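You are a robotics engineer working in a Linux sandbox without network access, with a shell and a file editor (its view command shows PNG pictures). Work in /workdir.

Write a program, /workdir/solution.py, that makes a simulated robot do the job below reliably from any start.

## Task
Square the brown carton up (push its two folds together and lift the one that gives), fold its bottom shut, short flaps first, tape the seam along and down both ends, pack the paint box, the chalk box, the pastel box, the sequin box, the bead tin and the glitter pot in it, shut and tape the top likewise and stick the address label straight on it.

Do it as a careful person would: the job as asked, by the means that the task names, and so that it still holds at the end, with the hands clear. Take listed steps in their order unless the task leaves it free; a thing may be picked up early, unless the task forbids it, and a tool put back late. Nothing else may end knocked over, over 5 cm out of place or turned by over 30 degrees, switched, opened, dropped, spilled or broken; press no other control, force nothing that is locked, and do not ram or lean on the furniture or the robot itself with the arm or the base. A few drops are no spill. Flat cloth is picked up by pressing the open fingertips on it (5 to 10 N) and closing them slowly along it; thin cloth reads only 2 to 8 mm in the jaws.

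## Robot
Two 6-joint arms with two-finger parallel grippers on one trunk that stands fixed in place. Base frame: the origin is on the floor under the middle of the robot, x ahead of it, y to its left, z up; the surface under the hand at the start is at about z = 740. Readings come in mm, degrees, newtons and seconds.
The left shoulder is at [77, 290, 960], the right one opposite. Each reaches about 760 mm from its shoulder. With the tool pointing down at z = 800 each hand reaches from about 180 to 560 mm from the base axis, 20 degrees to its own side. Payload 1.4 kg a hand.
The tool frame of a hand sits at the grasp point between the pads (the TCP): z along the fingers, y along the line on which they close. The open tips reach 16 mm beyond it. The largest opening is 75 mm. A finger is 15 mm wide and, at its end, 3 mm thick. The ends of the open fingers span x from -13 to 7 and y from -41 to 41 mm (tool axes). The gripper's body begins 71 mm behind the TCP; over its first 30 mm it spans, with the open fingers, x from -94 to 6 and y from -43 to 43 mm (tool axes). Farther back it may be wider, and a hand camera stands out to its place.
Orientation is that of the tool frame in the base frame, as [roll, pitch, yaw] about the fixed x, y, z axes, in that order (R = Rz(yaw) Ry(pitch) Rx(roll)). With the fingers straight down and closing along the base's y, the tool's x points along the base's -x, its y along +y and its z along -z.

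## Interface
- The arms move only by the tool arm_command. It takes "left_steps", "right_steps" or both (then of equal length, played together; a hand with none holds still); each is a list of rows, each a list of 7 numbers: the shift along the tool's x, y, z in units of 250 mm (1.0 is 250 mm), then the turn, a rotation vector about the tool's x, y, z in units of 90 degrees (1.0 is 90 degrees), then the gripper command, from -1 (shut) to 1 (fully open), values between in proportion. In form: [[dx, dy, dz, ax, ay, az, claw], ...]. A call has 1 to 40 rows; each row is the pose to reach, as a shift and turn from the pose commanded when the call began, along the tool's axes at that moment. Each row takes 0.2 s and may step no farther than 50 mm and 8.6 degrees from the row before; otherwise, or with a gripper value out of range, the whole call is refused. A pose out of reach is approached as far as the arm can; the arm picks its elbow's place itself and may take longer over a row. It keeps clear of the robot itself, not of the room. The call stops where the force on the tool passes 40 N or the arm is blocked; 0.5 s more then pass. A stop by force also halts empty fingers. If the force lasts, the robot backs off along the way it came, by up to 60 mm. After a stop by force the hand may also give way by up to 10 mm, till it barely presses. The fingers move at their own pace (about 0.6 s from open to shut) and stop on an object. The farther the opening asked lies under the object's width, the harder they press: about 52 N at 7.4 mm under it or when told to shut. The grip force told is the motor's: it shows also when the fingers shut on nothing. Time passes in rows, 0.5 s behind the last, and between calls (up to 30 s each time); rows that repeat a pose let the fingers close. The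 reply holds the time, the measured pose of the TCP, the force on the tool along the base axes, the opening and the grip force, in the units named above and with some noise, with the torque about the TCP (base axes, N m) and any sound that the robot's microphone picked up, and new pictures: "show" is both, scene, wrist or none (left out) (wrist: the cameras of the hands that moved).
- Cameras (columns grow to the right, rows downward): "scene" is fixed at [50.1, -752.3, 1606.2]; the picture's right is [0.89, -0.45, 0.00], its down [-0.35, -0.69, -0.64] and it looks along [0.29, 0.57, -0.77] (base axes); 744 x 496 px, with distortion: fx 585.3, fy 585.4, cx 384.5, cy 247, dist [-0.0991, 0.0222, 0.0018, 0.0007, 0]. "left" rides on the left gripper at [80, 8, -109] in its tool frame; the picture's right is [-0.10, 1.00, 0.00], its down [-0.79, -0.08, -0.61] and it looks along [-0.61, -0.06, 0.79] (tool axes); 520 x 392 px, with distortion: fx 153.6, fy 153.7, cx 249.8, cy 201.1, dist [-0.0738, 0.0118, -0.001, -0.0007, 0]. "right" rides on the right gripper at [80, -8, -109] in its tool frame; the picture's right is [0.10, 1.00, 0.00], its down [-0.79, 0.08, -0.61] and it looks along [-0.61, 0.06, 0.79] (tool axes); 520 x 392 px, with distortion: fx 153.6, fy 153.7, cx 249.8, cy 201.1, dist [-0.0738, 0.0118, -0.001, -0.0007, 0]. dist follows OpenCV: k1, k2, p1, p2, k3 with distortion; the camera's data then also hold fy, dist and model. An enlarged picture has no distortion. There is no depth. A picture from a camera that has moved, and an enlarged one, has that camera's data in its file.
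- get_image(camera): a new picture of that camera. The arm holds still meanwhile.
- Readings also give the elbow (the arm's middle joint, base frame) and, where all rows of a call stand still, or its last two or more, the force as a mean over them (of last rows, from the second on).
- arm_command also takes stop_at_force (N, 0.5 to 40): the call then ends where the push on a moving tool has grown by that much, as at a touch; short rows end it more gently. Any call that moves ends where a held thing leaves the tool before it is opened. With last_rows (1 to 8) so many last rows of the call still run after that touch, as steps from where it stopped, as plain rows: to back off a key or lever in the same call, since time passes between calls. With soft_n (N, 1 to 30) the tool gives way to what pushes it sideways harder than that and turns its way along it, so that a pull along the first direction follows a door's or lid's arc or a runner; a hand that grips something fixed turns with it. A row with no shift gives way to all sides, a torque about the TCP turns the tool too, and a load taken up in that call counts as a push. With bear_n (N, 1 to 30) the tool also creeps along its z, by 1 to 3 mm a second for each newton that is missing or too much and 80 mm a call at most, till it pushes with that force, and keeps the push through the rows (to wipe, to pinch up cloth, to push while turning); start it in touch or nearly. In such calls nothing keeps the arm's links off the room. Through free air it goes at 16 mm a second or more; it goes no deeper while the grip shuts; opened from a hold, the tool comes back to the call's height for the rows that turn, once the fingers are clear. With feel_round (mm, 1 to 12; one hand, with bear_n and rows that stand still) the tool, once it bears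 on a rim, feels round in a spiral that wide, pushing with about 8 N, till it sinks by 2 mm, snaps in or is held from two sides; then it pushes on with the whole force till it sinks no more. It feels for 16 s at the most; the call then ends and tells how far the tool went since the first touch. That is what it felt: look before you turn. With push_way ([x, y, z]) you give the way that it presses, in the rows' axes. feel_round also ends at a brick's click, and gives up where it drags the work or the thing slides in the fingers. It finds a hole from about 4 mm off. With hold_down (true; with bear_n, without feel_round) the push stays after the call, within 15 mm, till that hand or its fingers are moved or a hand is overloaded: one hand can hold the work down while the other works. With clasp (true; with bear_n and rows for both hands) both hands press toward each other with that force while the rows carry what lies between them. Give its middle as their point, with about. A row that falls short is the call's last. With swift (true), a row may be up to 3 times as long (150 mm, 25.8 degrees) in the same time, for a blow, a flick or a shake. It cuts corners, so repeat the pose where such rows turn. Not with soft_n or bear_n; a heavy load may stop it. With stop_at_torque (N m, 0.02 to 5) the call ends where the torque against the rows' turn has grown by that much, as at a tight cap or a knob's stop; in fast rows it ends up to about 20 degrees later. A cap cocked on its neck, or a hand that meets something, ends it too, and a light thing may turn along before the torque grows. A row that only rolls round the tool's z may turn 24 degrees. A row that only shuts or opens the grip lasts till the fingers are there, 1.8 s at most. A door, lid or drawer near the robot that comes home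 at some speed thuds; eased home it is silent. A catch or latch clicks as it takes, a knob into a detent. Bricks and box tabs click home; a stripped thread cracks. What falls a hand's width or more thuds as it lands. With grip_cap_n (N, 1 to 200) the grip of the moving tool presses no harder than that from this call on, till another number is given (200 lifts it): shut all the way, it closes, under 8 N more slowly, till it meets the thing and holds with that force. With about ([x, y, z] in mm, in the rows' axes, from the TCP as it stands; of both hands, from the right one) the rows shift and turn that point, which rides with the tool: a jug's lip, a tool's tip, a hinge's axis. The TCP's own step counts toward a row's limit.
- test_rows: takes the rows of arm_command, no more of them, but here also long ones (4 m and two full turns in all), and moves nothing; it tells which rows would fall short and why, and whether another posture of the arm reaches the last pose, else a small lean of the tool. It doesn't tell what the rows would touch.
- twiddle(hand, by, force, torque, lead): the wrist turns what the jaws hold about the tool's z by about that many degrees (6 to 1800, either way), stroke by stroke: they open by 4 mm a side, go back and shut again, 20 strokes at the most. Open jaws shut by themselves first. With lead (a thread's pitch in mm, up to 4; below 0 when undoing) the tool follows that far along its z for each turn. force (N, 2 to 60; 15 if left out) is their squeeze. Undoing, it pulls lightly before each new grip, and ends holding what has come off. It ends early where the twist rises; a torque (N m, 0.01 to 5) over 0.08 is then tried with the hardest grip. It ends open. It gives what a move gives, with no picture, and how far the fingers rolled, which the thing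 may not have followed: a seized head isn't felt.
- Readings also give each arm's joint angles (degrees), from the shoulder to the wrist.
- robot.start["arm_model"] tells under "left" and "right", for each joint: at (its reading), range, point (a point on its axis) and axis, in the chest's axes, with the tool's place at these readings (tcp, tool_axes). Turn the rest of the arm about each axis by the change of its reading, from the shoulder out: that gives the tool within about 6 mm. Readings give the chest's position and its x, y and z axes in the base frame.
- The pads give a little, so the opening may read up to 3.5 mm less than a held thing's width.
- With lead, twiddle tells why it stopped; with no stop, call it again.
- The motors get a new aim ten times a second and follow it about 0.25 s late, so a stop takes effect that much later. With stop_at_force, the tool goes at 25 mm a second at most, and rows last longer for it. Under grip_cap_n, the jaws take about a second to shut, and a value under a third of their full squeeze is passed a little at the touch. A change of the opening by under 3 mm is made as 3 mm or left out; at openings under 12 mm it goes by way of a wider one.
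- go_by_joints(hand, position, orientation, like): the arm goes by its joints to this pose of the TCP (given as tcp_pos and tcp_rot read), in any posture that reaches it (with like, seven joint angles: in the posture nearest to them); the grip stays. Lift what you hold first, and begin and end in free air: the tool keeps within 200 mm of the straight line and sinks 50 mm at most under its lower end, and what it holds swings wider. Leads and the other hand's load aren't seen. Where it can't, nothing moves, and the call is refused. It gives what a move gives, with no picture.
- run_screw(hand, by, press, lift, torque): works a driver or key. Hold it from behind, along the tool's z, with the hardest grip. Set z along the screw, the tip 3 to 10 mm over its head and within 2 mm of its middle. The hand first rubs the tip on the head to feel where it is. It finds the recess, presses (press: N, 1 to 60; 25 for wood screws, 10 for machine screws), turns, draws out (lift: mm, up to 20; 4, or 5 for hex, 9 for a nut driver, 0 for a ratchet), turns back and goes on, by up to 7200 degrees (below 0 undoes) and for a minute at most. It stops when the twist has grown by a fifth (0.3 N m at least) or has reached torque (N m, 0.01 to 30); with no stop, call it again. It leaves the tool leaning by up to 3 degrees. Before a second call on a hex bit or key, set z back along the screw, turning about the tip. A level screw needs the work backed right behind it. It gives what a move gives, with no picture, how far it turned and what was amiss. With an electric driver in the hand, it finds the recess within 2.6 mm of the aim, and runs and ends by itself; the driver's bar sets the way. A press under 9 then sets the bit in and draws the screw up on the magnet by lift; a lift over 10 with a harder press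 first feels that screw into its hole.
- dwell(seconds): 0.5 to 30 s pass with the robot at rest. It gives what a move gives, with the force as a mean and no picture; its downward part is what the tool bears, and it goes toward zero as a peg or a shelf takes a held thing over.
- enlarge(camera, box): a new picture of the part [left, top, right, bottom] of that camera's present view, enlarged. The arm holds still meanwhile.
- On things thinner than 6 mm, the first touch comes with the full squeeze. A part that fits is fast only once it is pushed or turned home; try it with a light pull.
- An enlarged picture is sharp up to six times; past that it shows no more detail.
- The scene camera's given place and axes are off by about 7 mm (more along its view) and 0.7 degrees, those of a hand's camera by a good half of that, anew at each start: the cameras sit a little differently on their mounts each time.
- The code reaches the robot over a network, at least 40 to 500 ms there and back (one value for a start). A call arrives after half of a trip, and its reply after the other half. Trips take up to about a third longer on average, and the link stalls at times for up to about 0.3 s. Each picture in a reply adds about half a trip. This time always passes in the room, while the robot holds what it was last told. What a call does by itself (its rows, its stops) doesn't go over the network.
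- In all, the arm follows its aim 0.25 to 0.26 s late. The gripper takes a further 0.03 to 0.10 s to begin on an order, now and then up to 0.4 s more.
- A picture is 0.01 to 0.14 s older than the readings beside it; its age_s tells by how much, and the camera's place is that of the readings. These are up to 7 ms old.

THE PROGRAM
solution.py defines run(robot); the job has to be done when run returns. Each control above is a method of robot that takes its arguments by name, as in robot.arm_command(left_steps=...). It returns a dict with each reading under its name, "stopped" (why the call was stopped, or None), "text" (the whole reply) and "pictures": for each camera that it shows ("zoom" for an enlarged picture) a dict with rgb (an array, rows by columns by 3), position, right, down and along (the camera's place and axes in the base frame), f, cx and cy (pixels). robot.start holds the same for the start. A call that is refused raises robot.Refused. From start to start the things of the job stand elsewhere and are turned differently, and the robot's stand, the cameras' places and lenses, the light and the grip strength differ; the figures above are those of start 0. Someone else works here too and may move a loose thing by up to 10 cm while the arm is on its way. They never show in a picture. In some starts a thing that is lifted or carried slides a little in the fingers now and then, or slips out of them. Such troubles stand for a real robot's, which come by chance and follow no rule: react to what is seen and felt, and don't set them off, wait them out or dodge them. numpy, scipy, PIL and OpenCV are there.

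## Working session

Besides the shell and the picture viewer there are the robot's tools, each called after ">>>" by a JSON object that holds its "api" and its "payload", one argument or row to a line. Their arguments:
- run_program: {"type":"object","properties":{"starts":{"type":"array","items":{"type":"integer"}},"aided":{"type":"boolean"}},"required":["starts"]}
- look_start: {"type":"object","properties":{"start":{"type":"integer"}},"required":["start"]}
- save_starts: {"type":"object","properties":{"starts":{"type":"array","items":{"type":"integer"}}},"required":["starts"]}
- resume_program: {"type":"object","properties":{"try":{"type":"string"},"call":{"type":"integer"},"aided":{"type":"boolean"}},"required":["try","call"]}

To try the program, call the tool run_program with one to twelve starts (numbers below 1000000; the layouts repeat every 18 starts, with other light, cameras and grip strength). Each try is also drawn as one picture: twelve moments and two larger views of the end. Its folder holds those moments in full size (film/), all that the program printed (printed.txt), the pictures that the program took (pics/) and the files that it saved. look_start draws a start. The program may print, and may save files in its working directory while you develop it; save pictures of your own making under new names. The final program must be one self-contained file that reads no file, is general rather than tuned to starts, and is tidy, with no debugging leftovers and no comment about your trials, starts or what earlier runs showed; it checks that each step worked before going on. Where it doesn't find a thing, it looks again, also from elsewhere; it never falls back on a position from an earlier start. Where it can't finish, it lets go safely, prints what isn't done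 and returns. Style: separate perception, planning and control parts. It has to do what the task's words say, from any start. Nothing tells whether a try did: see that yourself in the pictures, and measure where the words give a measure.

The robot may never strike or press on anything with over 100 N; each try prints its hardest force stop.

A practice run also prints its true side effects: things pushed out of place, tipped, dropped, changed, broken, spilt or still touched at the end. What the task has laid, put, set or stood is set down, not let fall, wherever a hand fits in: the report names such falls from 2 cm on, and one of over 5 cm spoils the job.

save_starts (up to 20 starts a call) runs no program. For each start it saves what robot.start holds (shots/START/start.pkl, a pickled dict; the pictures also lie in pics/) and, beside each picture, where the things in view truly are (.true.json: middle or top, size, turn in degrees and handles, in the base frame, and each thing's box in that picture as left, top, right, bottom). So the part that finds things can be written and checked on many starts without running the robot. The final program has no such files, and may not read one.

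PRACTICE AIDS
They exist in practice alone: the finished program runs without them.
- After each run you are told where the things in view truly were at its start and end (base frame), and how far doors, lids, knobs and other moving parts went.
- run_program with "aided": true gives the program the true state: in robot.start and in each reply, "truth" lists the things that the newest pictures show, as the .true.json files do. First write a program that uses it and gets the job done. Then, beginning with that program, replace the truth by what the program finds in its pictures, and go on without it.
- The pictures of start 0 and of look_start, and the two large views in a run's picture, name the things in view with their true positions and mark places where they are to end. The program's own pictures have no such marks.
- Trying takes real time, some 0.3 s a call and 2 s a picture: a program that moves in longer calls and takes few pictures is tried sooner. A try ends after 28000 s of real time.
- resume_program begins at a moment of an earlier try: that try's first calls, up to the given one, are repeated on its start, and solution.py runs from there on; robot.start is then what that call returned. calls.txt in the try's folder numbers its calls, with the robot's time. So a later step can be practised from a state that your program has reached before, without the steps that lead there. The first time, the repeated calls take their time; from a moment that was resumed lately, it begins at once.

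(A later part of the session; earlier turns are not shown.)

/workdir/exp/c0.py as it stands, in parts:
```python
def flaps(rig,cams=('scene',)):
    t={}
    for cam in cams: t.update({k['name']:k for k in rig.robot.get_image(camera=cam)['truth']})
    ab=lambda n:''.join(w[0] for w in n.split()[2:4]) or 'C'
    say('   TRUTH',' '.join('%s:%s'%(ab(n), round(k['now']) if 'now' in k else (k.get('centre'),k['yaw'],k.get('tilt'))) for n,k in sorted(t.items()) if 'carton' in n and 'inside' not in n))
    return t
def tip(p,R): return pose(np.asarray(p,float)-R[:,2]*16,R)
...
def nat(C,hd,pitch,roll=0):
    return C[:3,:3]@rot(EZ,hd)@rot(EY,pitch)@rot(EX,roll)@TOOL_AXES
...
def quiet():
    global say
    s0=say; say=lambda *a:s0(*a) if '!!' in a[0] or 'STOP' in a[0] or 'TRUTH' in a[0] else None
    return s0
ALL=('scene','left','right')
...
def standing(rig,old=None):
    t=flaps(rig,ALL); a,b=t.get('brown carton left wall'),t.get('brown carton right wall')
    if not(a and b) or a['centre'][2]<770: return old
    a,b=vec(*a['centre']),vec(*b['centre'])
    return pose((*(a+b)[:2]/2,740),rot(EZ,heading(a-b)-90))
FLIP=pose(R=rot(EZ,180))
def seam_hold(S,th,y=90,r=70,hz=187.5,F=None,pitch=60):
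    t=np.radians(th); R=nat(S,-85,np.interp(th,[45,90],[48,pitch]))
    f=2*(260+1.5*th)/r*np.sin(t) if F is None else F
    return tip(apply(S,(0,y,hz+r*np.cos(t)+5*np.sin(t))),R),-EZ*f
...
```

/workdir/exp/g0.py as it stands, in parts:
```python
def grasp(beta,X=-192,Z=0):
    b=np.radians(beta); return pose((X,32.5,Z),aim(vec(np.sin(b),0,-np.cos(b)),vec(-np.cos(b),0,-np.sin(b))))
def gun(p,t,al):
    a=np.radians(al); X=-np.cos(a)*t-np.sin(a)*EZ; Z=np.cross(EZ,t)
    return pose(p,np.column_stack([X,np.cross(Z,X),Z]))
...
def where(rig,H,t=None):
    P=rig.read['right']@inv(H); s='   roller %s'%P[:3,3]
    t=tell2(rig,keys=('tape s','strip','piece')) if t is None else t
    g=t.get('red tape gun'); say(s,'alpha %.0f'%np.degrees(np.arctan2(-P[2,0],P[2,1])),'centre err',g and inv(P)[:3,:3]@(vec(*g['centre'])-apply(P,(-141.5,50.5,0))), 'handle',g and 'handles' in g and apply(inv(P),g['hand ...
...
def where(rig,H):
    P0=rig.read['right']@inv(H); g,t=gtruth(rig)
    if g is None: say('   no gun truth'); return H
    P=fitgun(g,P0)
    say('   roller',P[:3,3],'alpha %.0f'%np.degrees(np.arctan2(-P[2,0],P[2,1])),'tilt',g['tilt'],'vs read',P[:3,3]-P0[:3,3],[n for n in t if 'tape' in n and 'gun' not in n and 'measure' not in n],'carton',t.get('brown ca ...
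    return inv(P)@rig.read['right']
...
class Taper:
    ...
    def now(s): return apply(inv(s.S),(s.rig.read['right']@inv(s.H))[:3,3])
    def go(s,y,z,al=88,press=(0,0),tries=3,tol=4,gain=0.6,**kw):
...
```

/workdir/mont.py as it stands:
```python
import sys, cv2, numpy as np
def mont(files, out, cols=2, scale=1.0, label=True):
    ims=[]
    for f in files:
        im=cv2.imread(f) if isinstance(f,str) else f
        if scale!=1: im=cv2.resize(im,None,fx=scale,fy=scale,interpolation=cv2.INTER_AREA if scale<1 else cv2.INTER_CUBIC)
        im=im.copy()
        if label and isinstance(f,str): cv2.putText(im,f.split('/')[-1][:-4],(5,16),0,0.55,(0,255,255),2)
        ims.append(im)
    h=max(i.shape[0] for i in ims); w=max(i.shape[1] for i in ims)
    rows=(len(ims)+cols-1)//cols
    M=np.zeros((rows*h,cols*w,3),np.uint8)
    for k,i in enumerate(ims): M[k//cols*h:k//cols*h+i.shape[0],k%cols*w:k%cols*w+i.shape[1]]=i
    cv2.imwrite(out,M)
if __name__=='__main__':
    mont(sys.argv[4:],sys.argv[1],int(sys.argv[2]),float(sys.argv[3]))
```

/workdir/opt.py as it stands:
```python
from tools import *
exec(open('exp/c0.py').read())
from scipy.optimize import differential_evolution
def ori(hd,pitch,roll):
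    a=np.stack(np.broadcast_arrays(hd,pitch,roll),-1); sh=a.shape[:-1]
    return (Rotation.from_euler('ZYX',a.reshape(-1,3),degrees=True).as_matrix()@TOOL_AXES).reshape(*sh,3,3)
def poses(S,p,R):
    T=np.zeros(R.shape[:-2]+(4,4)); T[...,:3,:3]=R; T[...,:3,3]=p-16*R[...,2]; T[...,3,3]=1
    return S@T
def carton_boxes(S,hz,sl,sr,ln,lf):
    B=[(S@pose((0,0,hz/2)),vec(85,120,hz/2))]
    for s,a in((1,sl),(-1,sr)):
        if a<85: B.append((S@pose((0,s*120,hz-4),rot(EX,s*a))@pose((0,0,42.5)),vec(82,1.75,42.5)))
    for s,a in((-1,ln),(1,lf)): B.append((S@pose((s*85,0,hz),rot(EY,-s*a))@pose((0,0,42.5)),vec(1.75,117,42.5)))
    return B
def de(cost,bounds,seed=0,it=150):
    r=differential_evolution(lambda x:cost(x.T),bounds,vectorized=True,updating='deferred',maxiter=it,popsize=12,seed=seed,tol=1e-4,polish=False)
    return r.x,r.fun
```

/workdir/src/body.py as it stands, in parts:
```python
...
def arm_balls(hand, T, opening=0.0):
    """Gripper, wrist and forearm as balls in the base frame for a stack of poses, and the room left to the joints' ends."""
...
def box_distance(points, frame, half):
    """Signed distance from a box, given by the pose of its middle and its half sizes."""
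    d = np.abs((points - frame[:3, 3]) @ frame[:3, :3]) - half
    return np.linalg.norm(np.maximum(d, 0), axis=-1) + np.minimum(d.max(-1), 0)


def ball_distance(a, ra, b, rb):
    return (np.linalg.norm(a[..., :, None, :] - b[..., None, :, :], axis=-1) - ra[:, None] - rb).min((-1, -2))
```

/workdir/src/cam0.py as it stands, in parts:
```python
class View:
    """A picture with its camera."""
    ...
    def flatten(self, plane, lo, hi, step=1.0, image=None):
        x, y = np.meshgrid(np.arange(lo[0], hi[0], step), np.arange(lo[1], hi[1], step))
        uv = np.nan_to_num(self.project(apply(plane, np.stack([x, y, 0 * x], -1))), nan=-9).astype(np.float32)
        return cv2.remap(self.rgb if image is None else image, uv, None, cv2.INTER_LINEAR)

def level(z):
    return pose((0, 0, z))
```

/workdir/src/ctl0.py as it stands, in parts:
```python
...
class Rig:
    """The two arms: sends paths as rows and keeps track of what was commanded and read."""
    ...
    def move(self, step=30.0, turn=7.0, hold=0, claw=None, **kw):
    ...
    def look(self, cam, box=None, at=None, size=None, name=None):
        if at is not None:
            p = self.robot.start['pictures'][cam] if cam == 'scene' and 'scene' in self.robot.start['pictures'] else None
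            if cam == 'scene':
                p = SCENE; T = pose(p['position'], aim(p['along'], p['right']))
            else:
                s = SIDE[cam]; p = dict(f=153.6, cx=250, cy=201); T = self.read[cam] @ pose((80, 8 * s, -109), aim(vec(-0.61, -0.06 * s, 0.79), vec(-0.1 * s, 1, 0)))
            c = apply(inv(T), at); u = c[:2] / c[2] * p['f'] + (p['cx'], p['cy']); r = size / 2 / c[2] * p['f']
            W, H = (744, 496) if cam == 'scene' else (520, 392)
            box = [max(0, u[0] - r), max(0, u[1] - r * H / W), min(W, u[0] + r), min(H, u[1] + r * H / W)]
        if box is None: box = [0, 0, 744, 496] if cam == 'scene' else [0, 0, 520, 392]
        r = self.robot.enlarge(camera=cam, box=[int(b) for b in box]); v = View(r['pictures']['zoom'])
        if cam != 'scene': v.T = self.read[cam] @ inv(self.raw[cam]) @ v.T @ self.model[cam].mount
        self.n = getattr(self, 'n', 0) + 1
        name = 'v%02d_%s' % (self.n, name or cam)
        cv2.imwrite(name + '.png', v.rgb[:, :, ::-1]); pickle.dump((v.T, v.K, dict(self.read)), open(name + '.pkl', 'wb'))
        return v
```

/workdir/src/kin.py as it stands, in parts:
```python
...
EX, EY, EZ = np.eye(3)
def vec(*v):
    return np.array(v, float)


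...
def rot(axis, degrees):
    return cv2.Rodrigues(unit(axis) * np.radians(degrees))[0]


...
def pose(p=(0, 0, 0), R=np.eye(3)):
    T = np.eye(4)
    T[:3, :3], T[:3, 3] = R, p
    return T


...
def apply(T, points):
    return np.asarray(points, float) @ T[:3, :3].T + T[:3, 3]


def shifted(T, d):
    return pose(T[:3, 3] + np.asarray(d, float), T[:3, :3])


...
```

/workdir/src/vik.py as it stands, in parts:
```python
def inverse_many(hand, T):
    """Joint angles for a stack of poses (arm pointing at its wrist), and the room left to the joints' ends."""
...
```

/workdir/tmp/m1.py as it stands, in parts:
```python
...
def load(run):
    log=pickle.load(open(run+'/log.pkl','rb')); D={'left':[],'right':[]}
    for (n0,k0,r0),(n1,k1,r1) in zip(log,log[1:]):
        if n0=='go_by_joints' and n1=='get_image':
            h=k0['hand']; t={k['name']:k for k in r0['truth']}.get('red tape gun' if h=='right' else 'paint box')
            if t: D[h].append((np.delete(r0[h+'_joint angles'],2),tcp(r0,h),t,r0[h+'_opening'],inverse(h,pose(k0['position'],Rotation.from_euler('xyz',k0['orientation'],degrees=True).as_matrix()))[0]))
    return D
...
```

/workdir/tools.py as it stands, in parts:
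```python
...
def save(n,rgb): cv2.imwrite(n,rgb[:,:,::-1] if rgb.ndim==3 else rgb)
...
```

```bash
cd /workdir && cat > tmp/k10.py <<'E'
from opt import *
exec(open('exp/g0.py').read())
S=pose((406,-98,740),rot(EZ,-15)); H=grasp(20,-195,-2)@FLIP
GB=np.array([(0,0,-14,16),(0,0,14,16),(-106.5,58.5,0,58),(-50,20,-10,25),(-175,32.5,0,20),(-215,32.5,0,20),(-255,32.5,0,20),(-285,32.5,0,20)])
P=np.array([gun(apply(S,(0,y,z)),S[:3,1],a) for y,z,a in[(0,201,88),(60,201,80),(110,201,75),(150,200,75),(168,170,75),(168,140,75)]])
rb,rr,room=arm_balls('right',P@H,22); print(room)
gb=np.array([apply(p,GB[:,:3]) for p in P]); rb=np.concatenate([rb,gb],1); rr=np.r_[rr,GB[:,3]]
def show(p,bounds):
    def parts(x):
        T=poses(S,vec(*p),ori(x[:,0],x[:,1],x[:,2])); b,r,m=arm_balls('left',T,0)
        d=ball_distance(b[:,None],r,rb[None],rr).min(1)
        c=(box_distance(b[:,4:],S@pose((0,0,94)),vec(87,122,95))-r[4:]).min(1); t=(b[...,2]-r-740).min(1)
        return m,d,c,t
    def cost(x):
        m,d,c,t=parts(x); return -np.minimum.reduce([m*3,d,c*8+10,t])
    x,f=de(cost,bounds,it=40); print(p,x.round(),[a.round() for a in parts(x[None])])
show((-65,123,150),[(-150,-30),(0,60),(-120,120)])
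show((65,123,150),[(-150,-30),(0,60),(-120,120)])
show((-65,90,190),[(-150,60),(30,90),(-120,120)])
show((65,90,190),[(-170,60),(30,90),(-120,120)])
E
./py tmp/k10.py
```

```text
[ 31.78  24.31  -6.21 -11.58 -11.3   -8.66]
(-65, 123, 150) [-48.  21.  87.] [array([16.]), array([48.]), array([6.]), array([144.])]
(65, 123, 150) [-87.  11. -94.] [array([9.]), array([28.]), array([22.]), array([120.])]
(-65, 90, 190) [-7. 30. 69.] [array([43.]), array([36.]), array([6.]), array([186.])]
(65, 90, 190) [-86.  30. -83.] [array([1.]), array([-6.]), array([1.]), array([186.])]
```

```bash
cd /workdir && cat > tmp/k11.py <<'E'
from opt import *
exec(open('exp/g0.py').read())
def path(S,top,kind):
    w=[(-145,top-55,88),(-134,top+12,88),(0,top+12,85)]+([(110,top+12,75),(168,top+12,75),(168,top-50,75)] if kind==0 else [(110,top+12,50),(134,top+12,45),(134,top-50,45),(134,top-50,55)])
    return np.array([gun(apply(S,(0,y,z)),S[:3,1],a) for y,z,a in w])
for kind in (0,1):
  for beta in (0,20,35):
    H=grasp(beta,-195,-2)@FLIP
    for hd in (75,90,105,120,135,150,165,180):
        res=[]
        for x in range(300,520,25):
            for y in range(-250,60,25):
                S=pose((x,y,740),rot(EZ,hd-90))
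                P=np.concatenate([path(S,189.5,kind),path(S,102.5,kind)]); q,m=inverse_many('right',P@H)
                res.append((m.min(),x,y))
        r=np.array(res); ok=r[r[:,0]>8]
        if len(ok): print(kind,beta,hd,'best',r[r[:,0].argmax()].round(),'n',len(ok),'x',ok[:,1].min(),ok[:,1].max(),'y',ok[:,2].min(),ok[:,2].max())
S=pose((406,-98,740),rot(EZ,-15)); print(inverse_many('right',path(S,189.5,0)@grasp(20,-195,-2)@FLIP)[0].round())
E
./py tmp/k11.py
```

```text
0 0 75 best [  19.  500. -250.] n 20 x 425.0 500.0 y -250.0 -50.0
0 0 90 best [  24.  500. -250.] n 51 x 350.0 500.0 y -250.0 25.0
0 0 105 best [  27.  500. -200.] n 88 x 300.0 500.0 y -250.0 50.0
0 0 120 best [ 32. 500.  25.] n 101 x 300.0 500.0 y -250.0 50.0
0 0 135 best [ 35. 500.  50.] n 84 x 300.0 500.0 y -250.0 50.0
0 0 150 best [ 28. 475.  50.] n 61 x 300.0 500.0 y -200.0 50.0
0 0 165 best [ 25. 425.  50.] n 39 x 300.0 500.0 y -125.0 50.0
0 0 180 best [ 17. 400.  50.] n 11 x 300.0 425.0 y -25.0 50.0
0 20 75 best [  24.  450. -250.] n 26 x 300.0 500.0 y -250.0 -175.0
0 20 90 best [  36.  450. -250.] n 58 x 300.0 500.0 y -250.0 -100.0
0 20 105 best [  42.  450. -225.] n 87 x 300.0 500.0 y -250.0 -25.0
0 20 120 best [  43.  400. -125.] n 115 x 300.0 500.0 y -250.0 50.0
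0 20 135 best [ 43. 350. -50.] n 116 x 300.0 500.0 y -250.0 50.0
0 20 150 best [ 41. 300.  25.] n 85 x 300.0 475.0 y -250.0 50.0
0 20 165 best [ 32. 300.  50.] n 42 x 300.0 400.0 y -150.0 50.0
0 20 180 best [ 20. 300.  25.] n 13 x 300.0 325.0 y -100.0 50.0
0 35 90 best [  23.  400. -250.] n 18 x 325.0 500.0 y -250.0 -200.0
0 35 105 best [  35.  400. -250.] n 52 x 300.0 500.0 y -250.0 -100.0
0 35 120 best [  34.  375. -175.] n 81 x 300.0 500.0 y -250.0 -25.0
0 35 135 best [  34.  325. -100.] n 85 x 300.0 450.0 y -250.0 50.0
0 35 150 best [ 31. 300. -50.] n 44 x 300.0 400.0 y -200.0 50.0
0 35 165 best [ 21. 300. -50.] n 14 x 300.0 325.0 y -125.0 50.0
1 0 75 best [  19.  500. -250.] n 11 x 450.0 500.0 y -250.0 -125.0
1 0 90 best [  24.  500. -250.] n 35 x 400.0 500.0 y -250.0 -50.0
1 0 105 best [  26.  500. -150.] n 77 x 300.0 500.0 y -250.0 25.0
1 0 120 best [ 31. 500.   0.] n 94 x 300.0 500.0 y -250.0 50.0
1 0 135 best [ 30. 500.  50.] n 68 x 300.0 500.0 y -150.0 50.0
1 0 150 best [ 19. 500.  50.] n 38 x 300.0 500.0 y -50.0 50.0
1 0 165 best [ 10. 475.  50.] n 8 x 300.0 475.0 y 50.0 50.0
1 20 90 best [  26.  500. -250.] n 27 x 325.0 500.0 y -250.0 -175.0
1 20 105 best [  36.  500. -250.] n 61 x 300.0 500.0 y -250.0 -100.0
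1 20 120 best [  36.  450. -200.] n 98 x 300.0 500.0 y -250.0 0.0
1 20 135 best [ 35. 425. -50.] n 116 x 300.0 500.0 y -250.0 50.0
1 20 150 best [ 36. 350. -25.] n 76 x 300.0 475.0 y -250.0 50.0
1 20 165 best [ 32. 300.  50.] n 34 x 300.0 400.0 y -175.0 50.0
1 20 180 best [ 17. 300.  50.] n 5 x 300.0 325.0 y 0.0 50.0
1 35 105 best [  28.  450. -250.] n 17 x 375.0 500.0 y -250.0 -200.0
1 35 120 best [  28.  425. -175.] n 48 x 325.0 500.0 y -250.0 -100.0
1 35 135 best [ 28. 375. -75.] n 68 x 300.0 450.0 y -250.0 25.0
1 35 150 best [ 28. 325. -75.] n 43 x 300.0 400.0 y -175.0 50.0
1 35 165 best [ 21. 300. -50.] n 14 x 300.0 325.0 y -125.0 50.0
[[ 24. -35. 133.  17. 127.  14.]
 [ 27. -30. 115.  31. 130.  15.]
 [ 48.  -2.  92.  40. 148.  30.]
 [ 57.  50.  14.  84. 157.  40.]
 [ 59.  54.  14.  85. 158.  44.]
 [ 59.  59.  14.  79. 158.  44.]]
```

```bash
cd /workdir && cat > exp/e22.py <<'E'
def experiment(robot):
    rig=Rig(robot); S=rig.memo['S']; top=189.5; H=where(rig,rig.memo['H']); quiet()
    tp=Taper(rig,S,H,top); tp.extra=rig.memo['extra']
    tp.go(-75,top+14,tries=1)
    rig.move(left=seam_hold(S,90,F=0,y=10),hold=2); flaps(rig,ALL)
    rig.move(left=shifted(seam_hold(S,90,F=0,y=10)[0],(0,0,40)),hold=2,step=10); flaps(rig,ALL)
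    rig.look('scene',at=apply(S,(0,-60,180)),size=350)
    L=lambda S,x,y,z,hd=-80,roll=0:tip(apply(S,(x,y,z)),nat(S,hd,20,roll))
    rig.move(left=[L(S,0,170,240),L(S,0,150,140)],claw=1); rig.move(left=L(S,0,126,140),step=8)
    for y in (-55,-35,-15,5): tp.go(y,top+12,80,press=(0,-3),tries=1)
    S=standing(rig,S)
    rig.move(left=L(S,0,122-95,140),step=4,hold=1); S=tp.S=standing(rig,S); print('now',tp.now(),file=_logf)
    rig.move(left=[L(S,-30,170,140),L(S,-68,140,150,-48,87)],claw=-1); rig.move(left=L(S,-68,123,150,-48,87),step=5,hold=1)
    def see(): flaps(rig,('left',)); rig.look('left',at=apply(S,(0,135,175)),size=260)
    tp.go(110,top+12,75,press=(0,-3),tries=1); see()
    for y,z in ((140,top+12),(165,top+10),(168,top-10),(168,top-30),(168,top-50),(168,top-65)):
        tp.go(y,z,75,tries=2); see()
    rig.memo.update(S=S,H=H,extra=tp.extra)
E
R=42: ./b exp/g0.py exp/c0.py exp/e22.py
```

```text
resume 042_start4 298
EXC , p in paths.items()]
                                                                                                                                 ~~~~~~~~~~~~~~~~^^^^^^^^^^
  File "solution.py", line 305, in command_for
    if q is None: raise ValueError('out of reach %s' % T[:3, 3])
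                  ^^^^^^^^^^^^^^^^^^^^^^^^^^^^^^^^^^^^^^^^^^^^^^
ValueError: out of reach [409.  -82.  986.4]

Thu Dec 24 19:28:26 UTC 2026
```

>>> {"api": "resume_program", "payload": {
  "try": "042_start4",
  "call": 298,
  "aided": true
}}

```text
start 4: the program ran to its end; ended at 360 s after 6 calls; force stops 0; side effects: order carton back bottom is still touched; order carton front bottom is still touched; order gun is still touched; picture: runs/043_start4/film.png
truly, at the start (base frame, mm): brown carton middle [441.0, -61.0, 742.0], turned -110.0 degrees; paint box middle [465.0, 187.0, 754.0], turned 158.0 degrees; brown carton inside top [400.0, -45.0, 828.0], turned -110.0 degrees; chalk box middle [345.0, 187.0, 751.0], turned -102.0 degrees; pastel box middle [447.0, 299.0, 750.0], turned -51.0 degrees; sequin box middle [589.0, 113.0, 752.0], turned 129.0 degrees; bead tin middle [569.0, 216.0, 752.0], turned -116.0 degrees; glitter pot middle [677.0, 190.0, 756.0], turned 167.0 degrees; address label middle [681.0, -525.0, 815.0], turned -95.0 degrees; wooden gift tray middle [350.0, 480.0, 755.0], turned -90.0 degrees; round tape measure middle [394.0, 658.0, 752.0], turned 90.0 degrees; brown carton back bottom flap middle [294.0, -187.0, 752.0], turned to 0.0 degrees (shut 90.0, open 0.0); ribbon roll middle [220.0, 658.0, 753.0], turned 90.0 degrees; needle case middle [451.0, 658.0, 763.0], turned 90.0 degrees; brown carton right bottom flap middle [285.0, -221.0, 745.0], turned to -0.0 degrees (shut 90.0, open 0.0); brown carton back wall middle [382.0, -220.0, 752.0], turned to 178.0 degrees (shut 90.0, open 0.0)
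truly, at the end (base frame, mm): brown carton middle [322.0, -74.0, 876.0], turned -105.0 degrees; paint box middle [477.0, 213.0, 754.0], turned 146.0 degrees; brown carton inside top [406.0, -97.0, 921.0], turned -105.0 degrees; chalk box middle [345.0, 187.0, 751.0], turned -102.0 degrees; pastel box middle [448.0, 300.0, 750.0], turned -50.0 degrees; address label middle [681.0, -525.0, 815.0], turned -95.0 degrees; brown carton front bottom flap middle [364.0, -85.0, 927.0], turned to 90.3 degrees (shut 90.0, open 0.0); brown carton back bottom flap middle [446.0, -114.0, 927.0], turned to 90.4 degrees (shut 90.0, open 0.0); brown carton left bottom flap middle [424.0, -23.0, 920.0], turned to 93.7 degrees (shut 90.0, open 0.0); red tape gun middle [378.0, -210.0, 1086.0], turned -87.0 degrees; brown carton right bottom flap middle [386.0, -176.0, 921.0], turned to 93.6 degrees (shut 90.0, open 0.0); brown carton back wall middle [488.0, -125.0, 876.0], turned to 92.1 degrees (shut 90.0, open 0.0); brown carton left wall middle [437.0, 18.0, 876.0], turned to 87.9 degrees (shut 90.0, open 0.0); brown carton right wall middle [373.0, -217.0, 876.0], turned to 87.9 degrees (shut 90.0, open 0.0); brown carton front top flap middle [322.0, -74.0, 783.0], turned to -0.8 degrees (shut 90.0, open 0.0); brown carton back top flap middle [487.0, -125.0, 783.0], turned to 1.8 degrees (shut 90.0, open 0.0)
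truly, parts that move: brown carton back bottom flap turns from 90 (shut) to 0 (open) degrees: 0 at the start, 0 to 90.6 on the way, 90.4 at the end; brown carton right bottom flap turns from 90 (shut) to 0 (open) degrees: -0 at the start, -0 to 96.2 on the way, 93.6 at the end; brown carton back wall turns from 90 (shut) to 0 (open) degrees: 178 at the start, 91.1 to 178 on the way, 92.1 at the end; brown carton left bottom flap turns from 90 (shut) to 0 (open) degrees: 93.8 at the start, 93.7 to 93.8 on the way, 93.7 at the end; brown carton left wall turns from 90 (shut) to 0 (open) degrees: 88.9 at the start, 87.9 to 88.9 on the way, 87.9 at the end; brown carton front bottom flap turns from 90 (shut) to 0 (open) degrees: 90.4 at the start, 53.5 to 90.4 on the way, 90.3 at the end; brown carton left top flap turns from 90 (shut) to 0 (open) degrees: 1 at the start, 1 to 1 on the way, 1 at the end; brown carton front top flap turns from 90 (shut) to 0 (open) degrees: 0.5 at the start, -0.8 to 0.5 on the way, -0.8 at the end
EXC , p in paths.items()]
                                                                                                                                 ~~~~~~~~~~~~~~~~^^^^^^^^^^
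  File "solution.py", line 305, in command_for
    if q is None: raise ValueError('out of reach %s' % T[:3, 3])
                  ^^^^^^^^^^^^^^^^^^^^^^^^^^^^^^^^^^^^^^^^^^^^^^
ValueError: out of reach [409.  -82.  986.4]
```

```bash
cd /workdir && ./show 3 0.68
```

```text
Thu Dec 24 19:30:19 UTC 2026
   roller [ 387.2 -167.6  940.5] alpha 89 tilt 90 vs read [1.4 3.  1.7] [] carton [322.0, -74.0, 876.0]
  go (-75, 203.5, 88) at [  4. -64. 205.] extra [0.8 0.6 0. ] F [ 0.3  0.8 -5.4] []
   TRUTH C:([322.0, -74.0, 876.0], -105.0, 90) bb:90 bt:2 bw:92 fb:90 ft:-1 lb:94 lw:88 rb:94 rw:88
```

View /workdir/tmp/a.png

```text
The path /workdir/tmp/a.png does not exist. Please provide a valid path.
```

```bash
cd /workdir && sed -i 's/rig.move(left=shifted(seam_hold(S,90,F=0,y=10)\[0\],(0,0,40)),hold=2,step=10)/rig.move(left=shifted(seam_hold(S,90,F=0,y=40,pitch=45)[0],(0,0,40)),hold=2,step=10)/' exp/e22.py && sed -i 's/S=tp.S=standing(rig,S);/S=tp.S=standing(rig,S@pose((0,-95,0)));/' exp/e22.py && R=42: ./b exp/g0.py exp/c0.py exp/e22.py
```

```text
resume 042_start4 298
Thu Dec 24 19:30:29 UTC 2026
```

>>> {"api": "resume_program", "payload": {
  "try": "042_start4",
  "call": 298,
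  "aided": true
}}

```text
start 4: the program ran to its end; ended at 403 s after 50 calls; force stops 0; side effects: order gun is still touched; picture: runs/044_start4/film.png
truly, at the start (base frame, mm): brown carton middle [441.0, -61.0, 742.0], turned -110.0 degrees; paint box middle [465.0, 187.0, 754.0], turned 158.0 degrees; brown carton inside top [400.0, -45.0, 828.0], turned -110.0 degrees; chalk box middle [345.0, 187.0, 751.0], turned -102.0 degrees; pastel box middle [447.0, 299.0, 750.0], turned -51.0 degrees; sequin box middle [589.0, 113.0, 752.0], turned 129.0 degrees; bead tin middle [569.0, 216.0, 752.0], turned -116.0 degrees; glitter pot middle [677.0, 190.0, 756.0], turned 167.0 degrees; address label middle [681.0, -525.0, 815.0], turned -95.0 degrees; wooden gift tray middle [350.0, 480.0, 755.0], turned -90.0 degrees; round tape measure middle [394.0, 658.0, 752.0], turned 90.0 degrees; brown carton back bottom flap middle [294.0, -187.0, 752.0], turned to 0.0 degrees (shut 90.0, open 0.0); ribbon roll middle [220.0, 658.0, 753.0], turned 90.0 degrees; needle case middle [451.0, 658.0, 763.0], turned 90.0 degrees; brown carton right bottom flap middle [285.0, -221.0, 745.0], turned to -0.0 degrees (shut 90.0, open 0.0); brown carton back wall middle [382.0, -220.0, 752.0], turned to 178.0 degrees (shut 90.0, open 0.0)
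truly, at the end (base frame, mm): brown carton middle [300.0, -188.0, 876.0], turned -93.0 degrees; paint box middle [477.0, 213.0, 754.0], turned 146.0 degrees; brown carton inside top [387.0, -192.0, 921.0], turned -93.0 degrees; chalk box middle [345.0, 187.0, 751.0], turned -102.0 degrees; pastel box middle [448.0, 300.0, 750.0], turned -50.0 degrees; sequin box middle [589.0, 113.0, 752.0], turned 129.0 degrees; bead tin middle [569.0, 216.0, 752.0], turned -116.0 degrees; glitter pot middle [677.0, 190.0, 756.0], turned 167.0 degrees; address label middle [681.0, -525.0, 815.0], turned -95.0 degrees; brown carton left wall middle [392.0, -73.0, 876.0], turned to 87.9 degrees (shut 90.0, open 0.0); red tape gun middle [422.0, -37.0, 1016.0], turned -103.0 degrees; brown carton left bottom flap middle [389.0, -116.0, 921.0], turned to 93.5 degrees (shut 90.0, open 0.0); brown carton left top flap middle [392.0, -74.0, 787.0], turned to 1.0 degrees (shut 90.0, open 0.0); brown carton front bottom flap middle [343.0, -190.0, 927.0], turned to 90.2 degrees (shut 90.0, open 0.0); brown carton back bottom flap middle [430.0, -200.0, 927.0], turned to 90.3 degrees (shut 90.0, open 0.0); brown carton front top flap middle [300.0, -188.0, 783.0], turned to -0.3 degrees (shut 90.0, open 0.0)
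truly, parts that move: brown carton back bottom flap turns from 90 (shut) to 0 (open) degrees: 0 at the start, 0 to 90.4 on the way, 90.3 at the end; brown carton right bottom flap turns from 90 (shut) to 0 (open) degrees: -0 at the start, -0 to 93.6 on the way, 93.6 at the end; brown carton back wall turns from 90 (shut) to 0 (open) degrees: 178 at the start, 92.1 to 178 on the way, 92.1 at the end; brown carton front bottom flap turns from 90 (shut) to 0 (open) degrees: 90.3 at the start, 90.2 to 90.3 on the way, 90.2 at the end; brown carton left bottom flap turns from 90 (shut) to 0 (open) degrees: 93.7 at the start, 93.5 to 93.7 on the way, 93.5 at the end; brown carton left wall turns from 90 (shut) to 0 (open) degrees: 87.9 at the start, 87.9 to 87.9 on the way, 87.9 at the end; brown carton right wall turns from 90 (shut) to 0 (open) degrees: 87.9 at the start, 87.9 to 87.9 on the way, 87.9 at the end; brown carton front top flap turns from 90 (shut) to 0 (open) degrees: -0.7 at the start, -0.8 to -0.3 on the way, -0.3 at the end
```

```bash
cd /workdir && ./show 3 0.68
```

```text
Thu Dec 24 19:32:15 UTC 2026
   roller [ 387.2 -167.6  940.5] alpha 89 tilt 90 vs read [1.4 3.  1.7] [] carton [322.0, -74.0, 876.0]
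  go (-75, 203.5, 88) at [  4. -64. 207.] extra [0.8 0.6 0. ] F [ 0.2  0.1 -5.3] []
   TRUTH C:([322.0, -74.0, 876.0], -105.0, 90) bb:90 bt:2 bw:92 fb:90 ft:-1 lb:94 lw:88 rb:94 rw:88
   TRUTH C:([322.0, -74.0, 876.0], -105.0, 90) bb:90 bw:92 fb:90 lb:94 lt:1 lw:88 rb:94 rw:88
  go (-55, 201.5, 80) at [  2. -51. 201.] extra [0.4 0.2 0. ] F [-0.  -0.7 -1.4] []
  go (-35, 201.5, 80) at [ -0. -34. 201.] extra [0.3 0.1 0. ] F [-0.1 -1.7 -2.8] []
  go (-15, 201.5, 80) at [  1. -17. 201.] extra [0.3 0.1 0. ] F [ 0.3 -2.3 -2.3] []
  go (5, 201.5, 80) at [  1.   5. 202.] extra [0.1 0.1 0. ] F [ 0.1 -1.3 -3.1] []
   TRUTH C:([318.0, -79.0, 876.0], -104.0, 90) bb:90 bt:1 bw:92 fb:90 ft:0 lb:94 lt:1 lw:88
   TRUTH C:([301.0, -184.0, 876.0], -92.0, 90) bb:90 bt:1 bw:92 fb:90 lb:94 lt:1 lw:88
now [  1.4 100.3 201.7]
  go (110, 201.5, 75) at [  1. 109. 202.] extra [0.  0.1 0. ] F [ 0.9 -2.2 -3.4] []
   TRUTH C:([301.0, -184.0, 876.0], -92.0, 90) bb:90 bw:92 fb:90 ft:0 lb:94 lt:1 lw:88
  go (140, 201.5, 75) at [  1. 144. 201.] extra [-0.1  0.2  0. ] F [ 0.1  3.2 -2.9] []
  go (140, 201.5, 75) at [ -1. 142. 197.] extra [-0.2  0.   0.1] F [-0.3 -3.6 -5.7] []
   TRUTH C:([301.0, -184.0, 876.0], -92.0, 90) bb:90 bw:92 fb:90 ft:0 lb:94 lt:1 lw:88
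  go (165, 199.5, 75) at [ -1. 167. 200.] extra [-0.2 -0.   0.5] F [ 0.1 -2.4 -5.9] ['heard: snap']
   TRUTH C:([301.0, -184.0, 876.0], -92.0, 90) bb:90 bw:92 fb:90 ft:0 lb:94 lt:1 lw:88
  go (168, 179.5, 75) at [ -2. 167. 175.] extra [-0.1 -0.1  0.4] F [ 0.3  2.  -3.8] []
  go (168, 179.5, 75) at [  1. 169. 177.] extra [-0.1 -0.1  0.8] F [-0.6  3.  -3.1] []
   TRUTH C:([301.0, -184.0, 876.0], -92.0, 90) bb:90 bw:92 fb:90 ft:0 lb:94 lt:1 lw:88
  go (168, 159.5, 75) at [ -0. 167. 158.] extra [-0.3 -0.1  1.1] F [-0.3  3.1 -3.1] []
   TRUTH C:([301.0, -184.0, 876.0], -92.0, 90) bb:90 bw:92 fb:90 ft:0 lb:94 lt:1 lw:88
  go (168, 139.5, 75) at [ -0. 168. 139.] extra [-0.4 -0.1  1.3] F [ 0.6  2.2 -3.3] []
   TRUTH C:([301.0, -184.0, 876.0], -92.0, 90) bb:90 bw:92 fb:90 ft:0 lb:94 lt:1 lw:88
  go (168, 124.5, 75) at [  3. 179. 131.] extra [-0.4 -0.1  1.3] F [ 0.5  2.  -2.7] []
  go (168, 124.5, 75) at [  2. 173. 130.] extra [-0.4 -0.3  0.9] F [-0.1  1.7 -2.8] []
   TRUTH C:([300.0, -188.0, 876.0], -93.0, 90) bb:90 bw:92 fb:90 ft:0 lb:94 lt:1 lw:88
```

View /workdir/tmp/a.png

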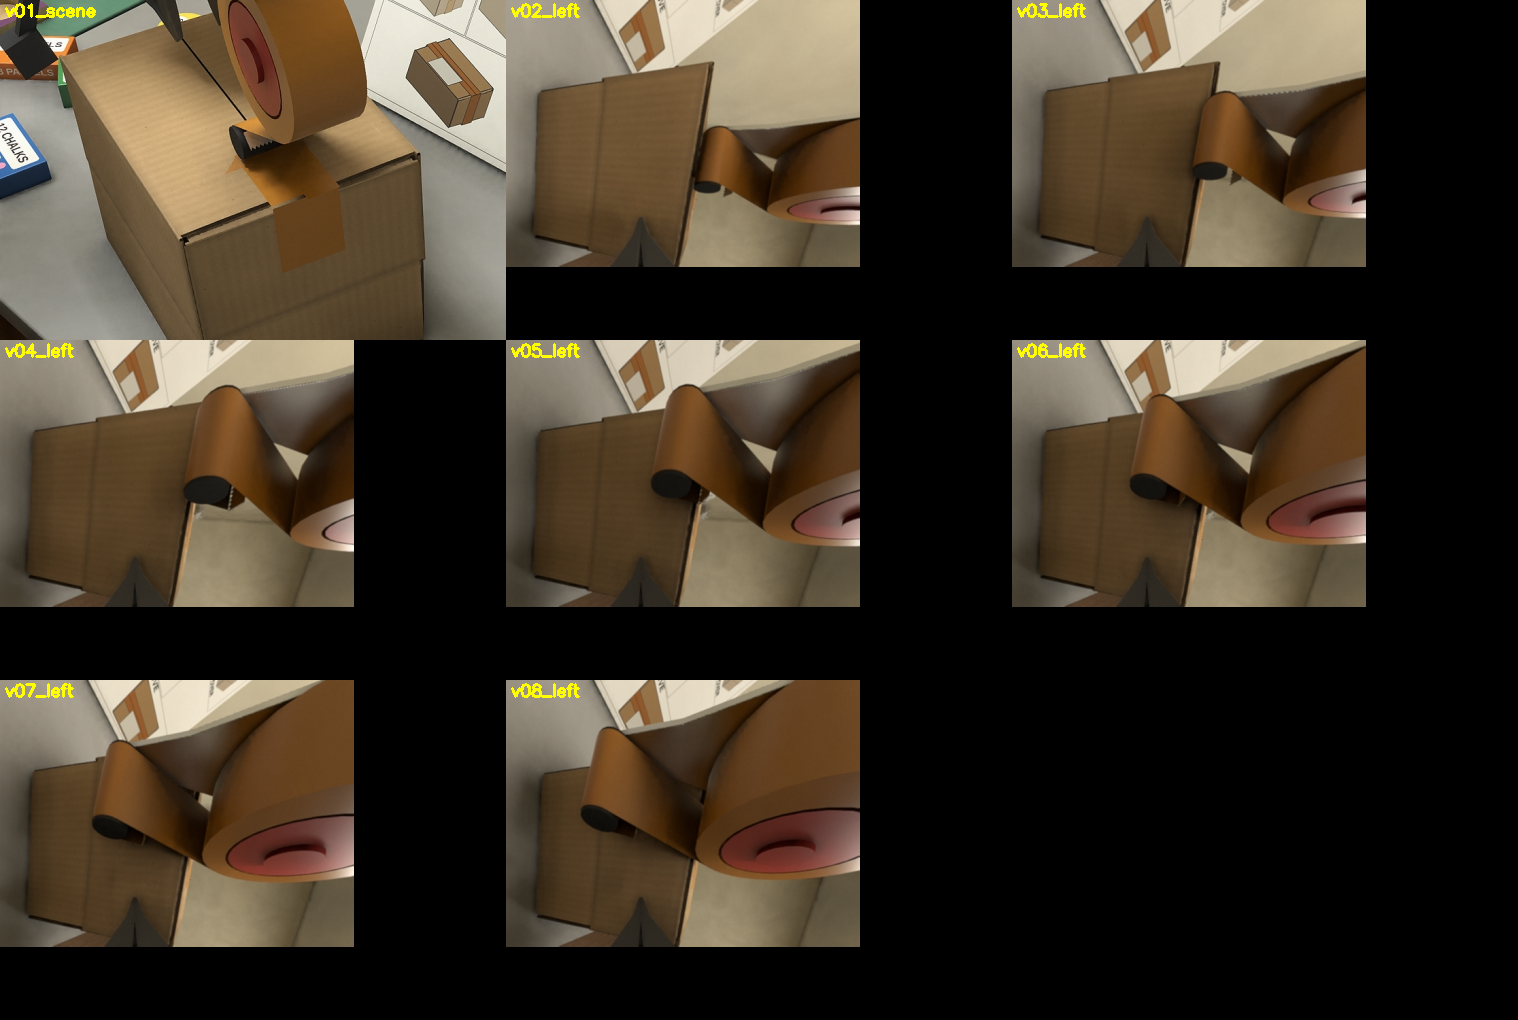

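```bash
cd /workdir && ls runs/044_start4/film | tr '\n' ' '; cat > tmp/h.py <<'E'
import pickle,glob,sys
d=sorted(glob.glob('runs/*'))[-1] if len(sys.argv)<2 else glob.glob('runs/%03d*'%int(sys.argv[1]))[0]
for i,(n,kw,r) in enumerate(pickle.load(open(d+'/log.pkl','rb'))):
    l=[x for x in r.get('text','').split('\n') if x.startswith(('heard','stopped'))]
    if l: print(i,n,l)
E
./py tmp/h.py; ./py - <<'E'
from tools import *
fs=sorted(glob.glob('runs/044_start4/film/*.png')); print([(f.split('/')[-1],cv2.imread(f).shape) for f in fs][-3:])
E
```

```text
00_356s.png 01_356s.png 02_356s.png 03_360s.png 04_363s.png 05_363s.png 06_374s.png 07_374s.png 08_381s.png 09_401s.png 10_401s.png 11_403s.png 21 arm_command ['heard: snap, rip, rip']
34 arm_command ['heard: snap']
[('09_401s.png', (400, 640, 3)), ('10_401s.png', (400, 640, 3)), ('11_403s.png', (400, 640, 3))]
```

View /workdir/runs/044_start4/film.png

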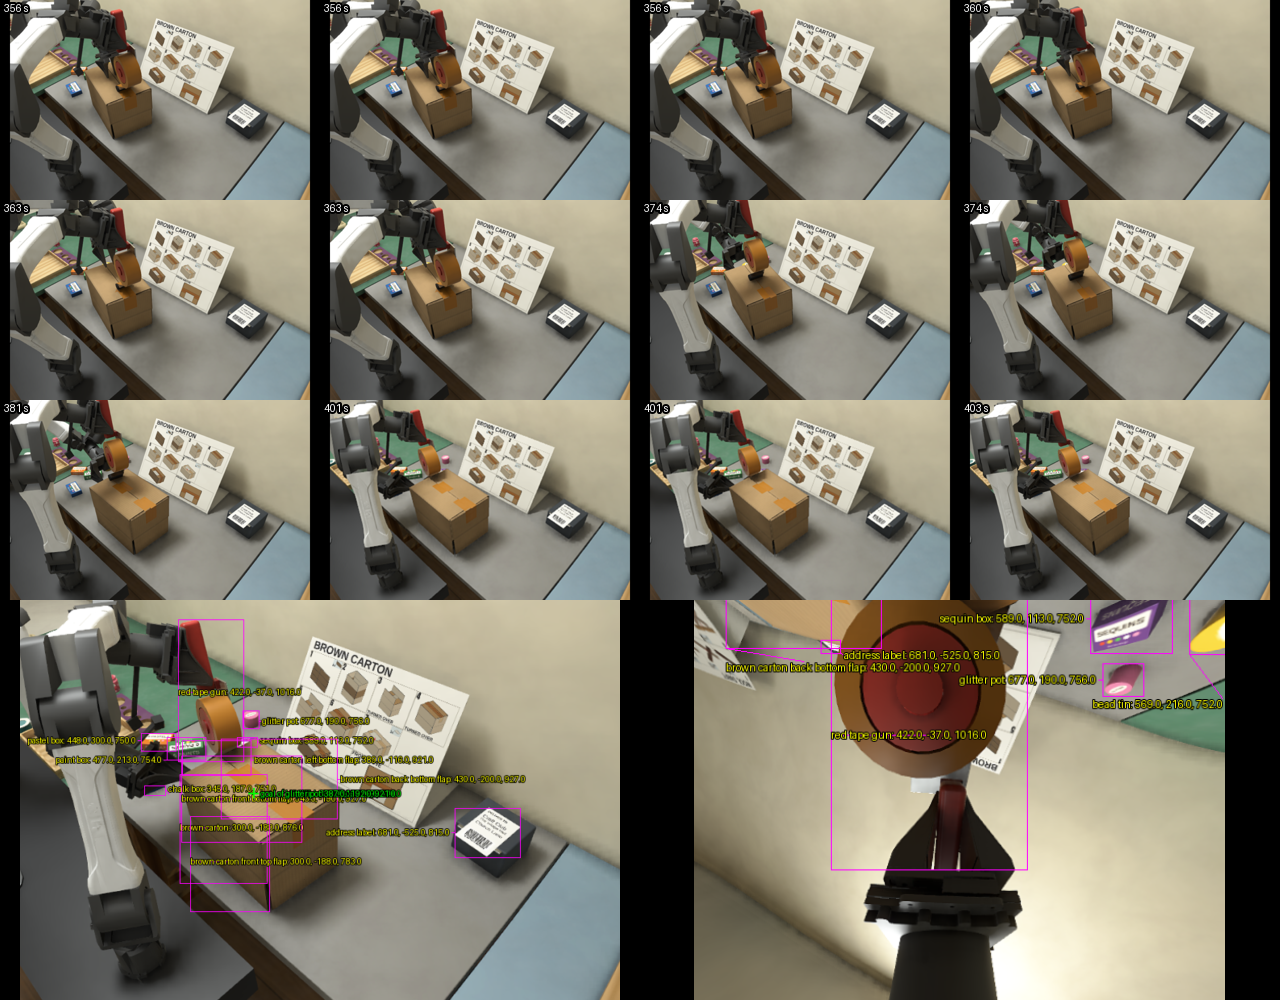

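```bash
cd /workdir && ./py - <<'E'
from tools import *
ims=[cv2.resize(cv2.imread('runs/044_start4/film/%s.png'%n)[120:300,150:400],None,fx=3,fy=3,interpolation=cv2.INTER_CUBIC) for n in ('07_374s','11_403s')]
cv2.imwrite('tmp/a.png',np.hstack(ims))
log=pickle.load(open('runs/044_start4/log.pkl','rb'))
print(log[21][2]['text'][:900])
E
```

```text
t: 380.5
left_tcp_pos: [412.7, -56.2, 890.5]
left_tcp_rot: [176.1, 70.6, 81.4]
left_wrist_force: [-0.4, 2.6, 0.7]
left_ft_torque: [-0.03, 0.02, -0.09]
left_opening: 74.9
left_grasp_force: 0.0
left_joint angles: [30.6, 32.2, 0.0, 108.0, -11.5, 32.0, -35.5]
left_elbow: [197.9, 217.9, 1183.1]
right_tcp_pos: [402.2, -92.4, 1133.2]
right_tcp_rot: [-160.3, 68.5, -178.3]
right_wrist_force: [0.7, -1.6, -1.4]
right_ft_torque: [0.08, -0.11, 0.02]
right_opening: 21.8
right_grasp_force: 56.2
right_joint angles: [50.9, 4.4, 0.0, 84.9, 48.1, 152.0, 36.3]
right_elbow: [84.9, -269.0, 1223.0]
left joints allow a turn about the tool's z of: [80.0, -160.0]
chest position: [0.2, 0.1, 960.2]
chest axes: [[1.0, 0.0, 0.0], [0.0, 1.0, 0.0], [0.0, 0.0, 1.0]]
heard: snap, rip, rip
stops so far: 1, the hardest at 40 N
```

View /workdir/tmp/a.png

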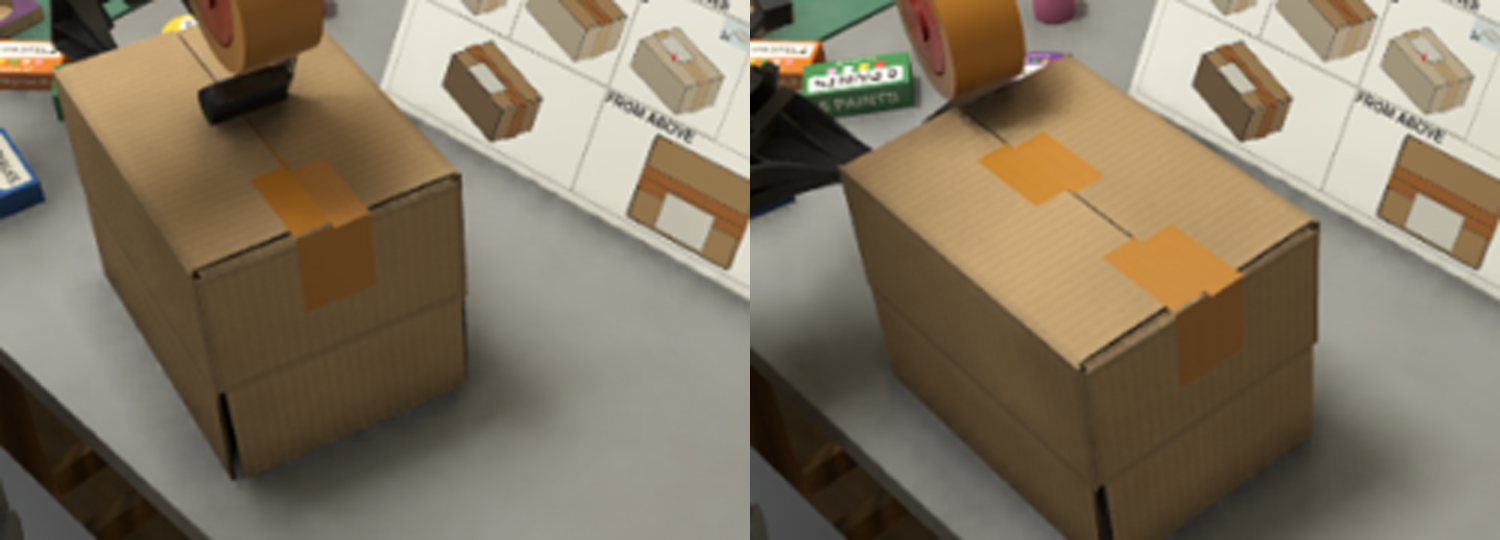

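```bash
cd /workdir
./py - <<'E'
from tools import *
ims=[]
for s in range(18):
    p=pickle.load(open('shots/%d/start.pkl'%s,'rb'))['pictures']['scene']; v=View(p)
    im=v.flatten(level(745),(50,-750),(850,550),step=3.4)
    im=np.ascontiguousarray(im.transpose(1,0,2)[::-1,::-1])
    for y in (-300,0,300): cv2.line(im,(int((550-y)/3.4),0),(int((550-y)/3.4),8),(255,0,0),1)
    for x in (200,400,600): cv2.line(im,(0,int((850-x)/3.4)),(8,int((850-x)/3.4)),(255,0,0),1)
    cv2.putText(im,str(s),(10,15),0,0.5,(255,255,0),1); ims.append(im)
ims+=[ims[0]*0]*2
save('tmp/a.png',np.vstack([np.hstack(ims[i:i+4]) for i in range(0,20,4)]))
E
```

```text
(no output)
```

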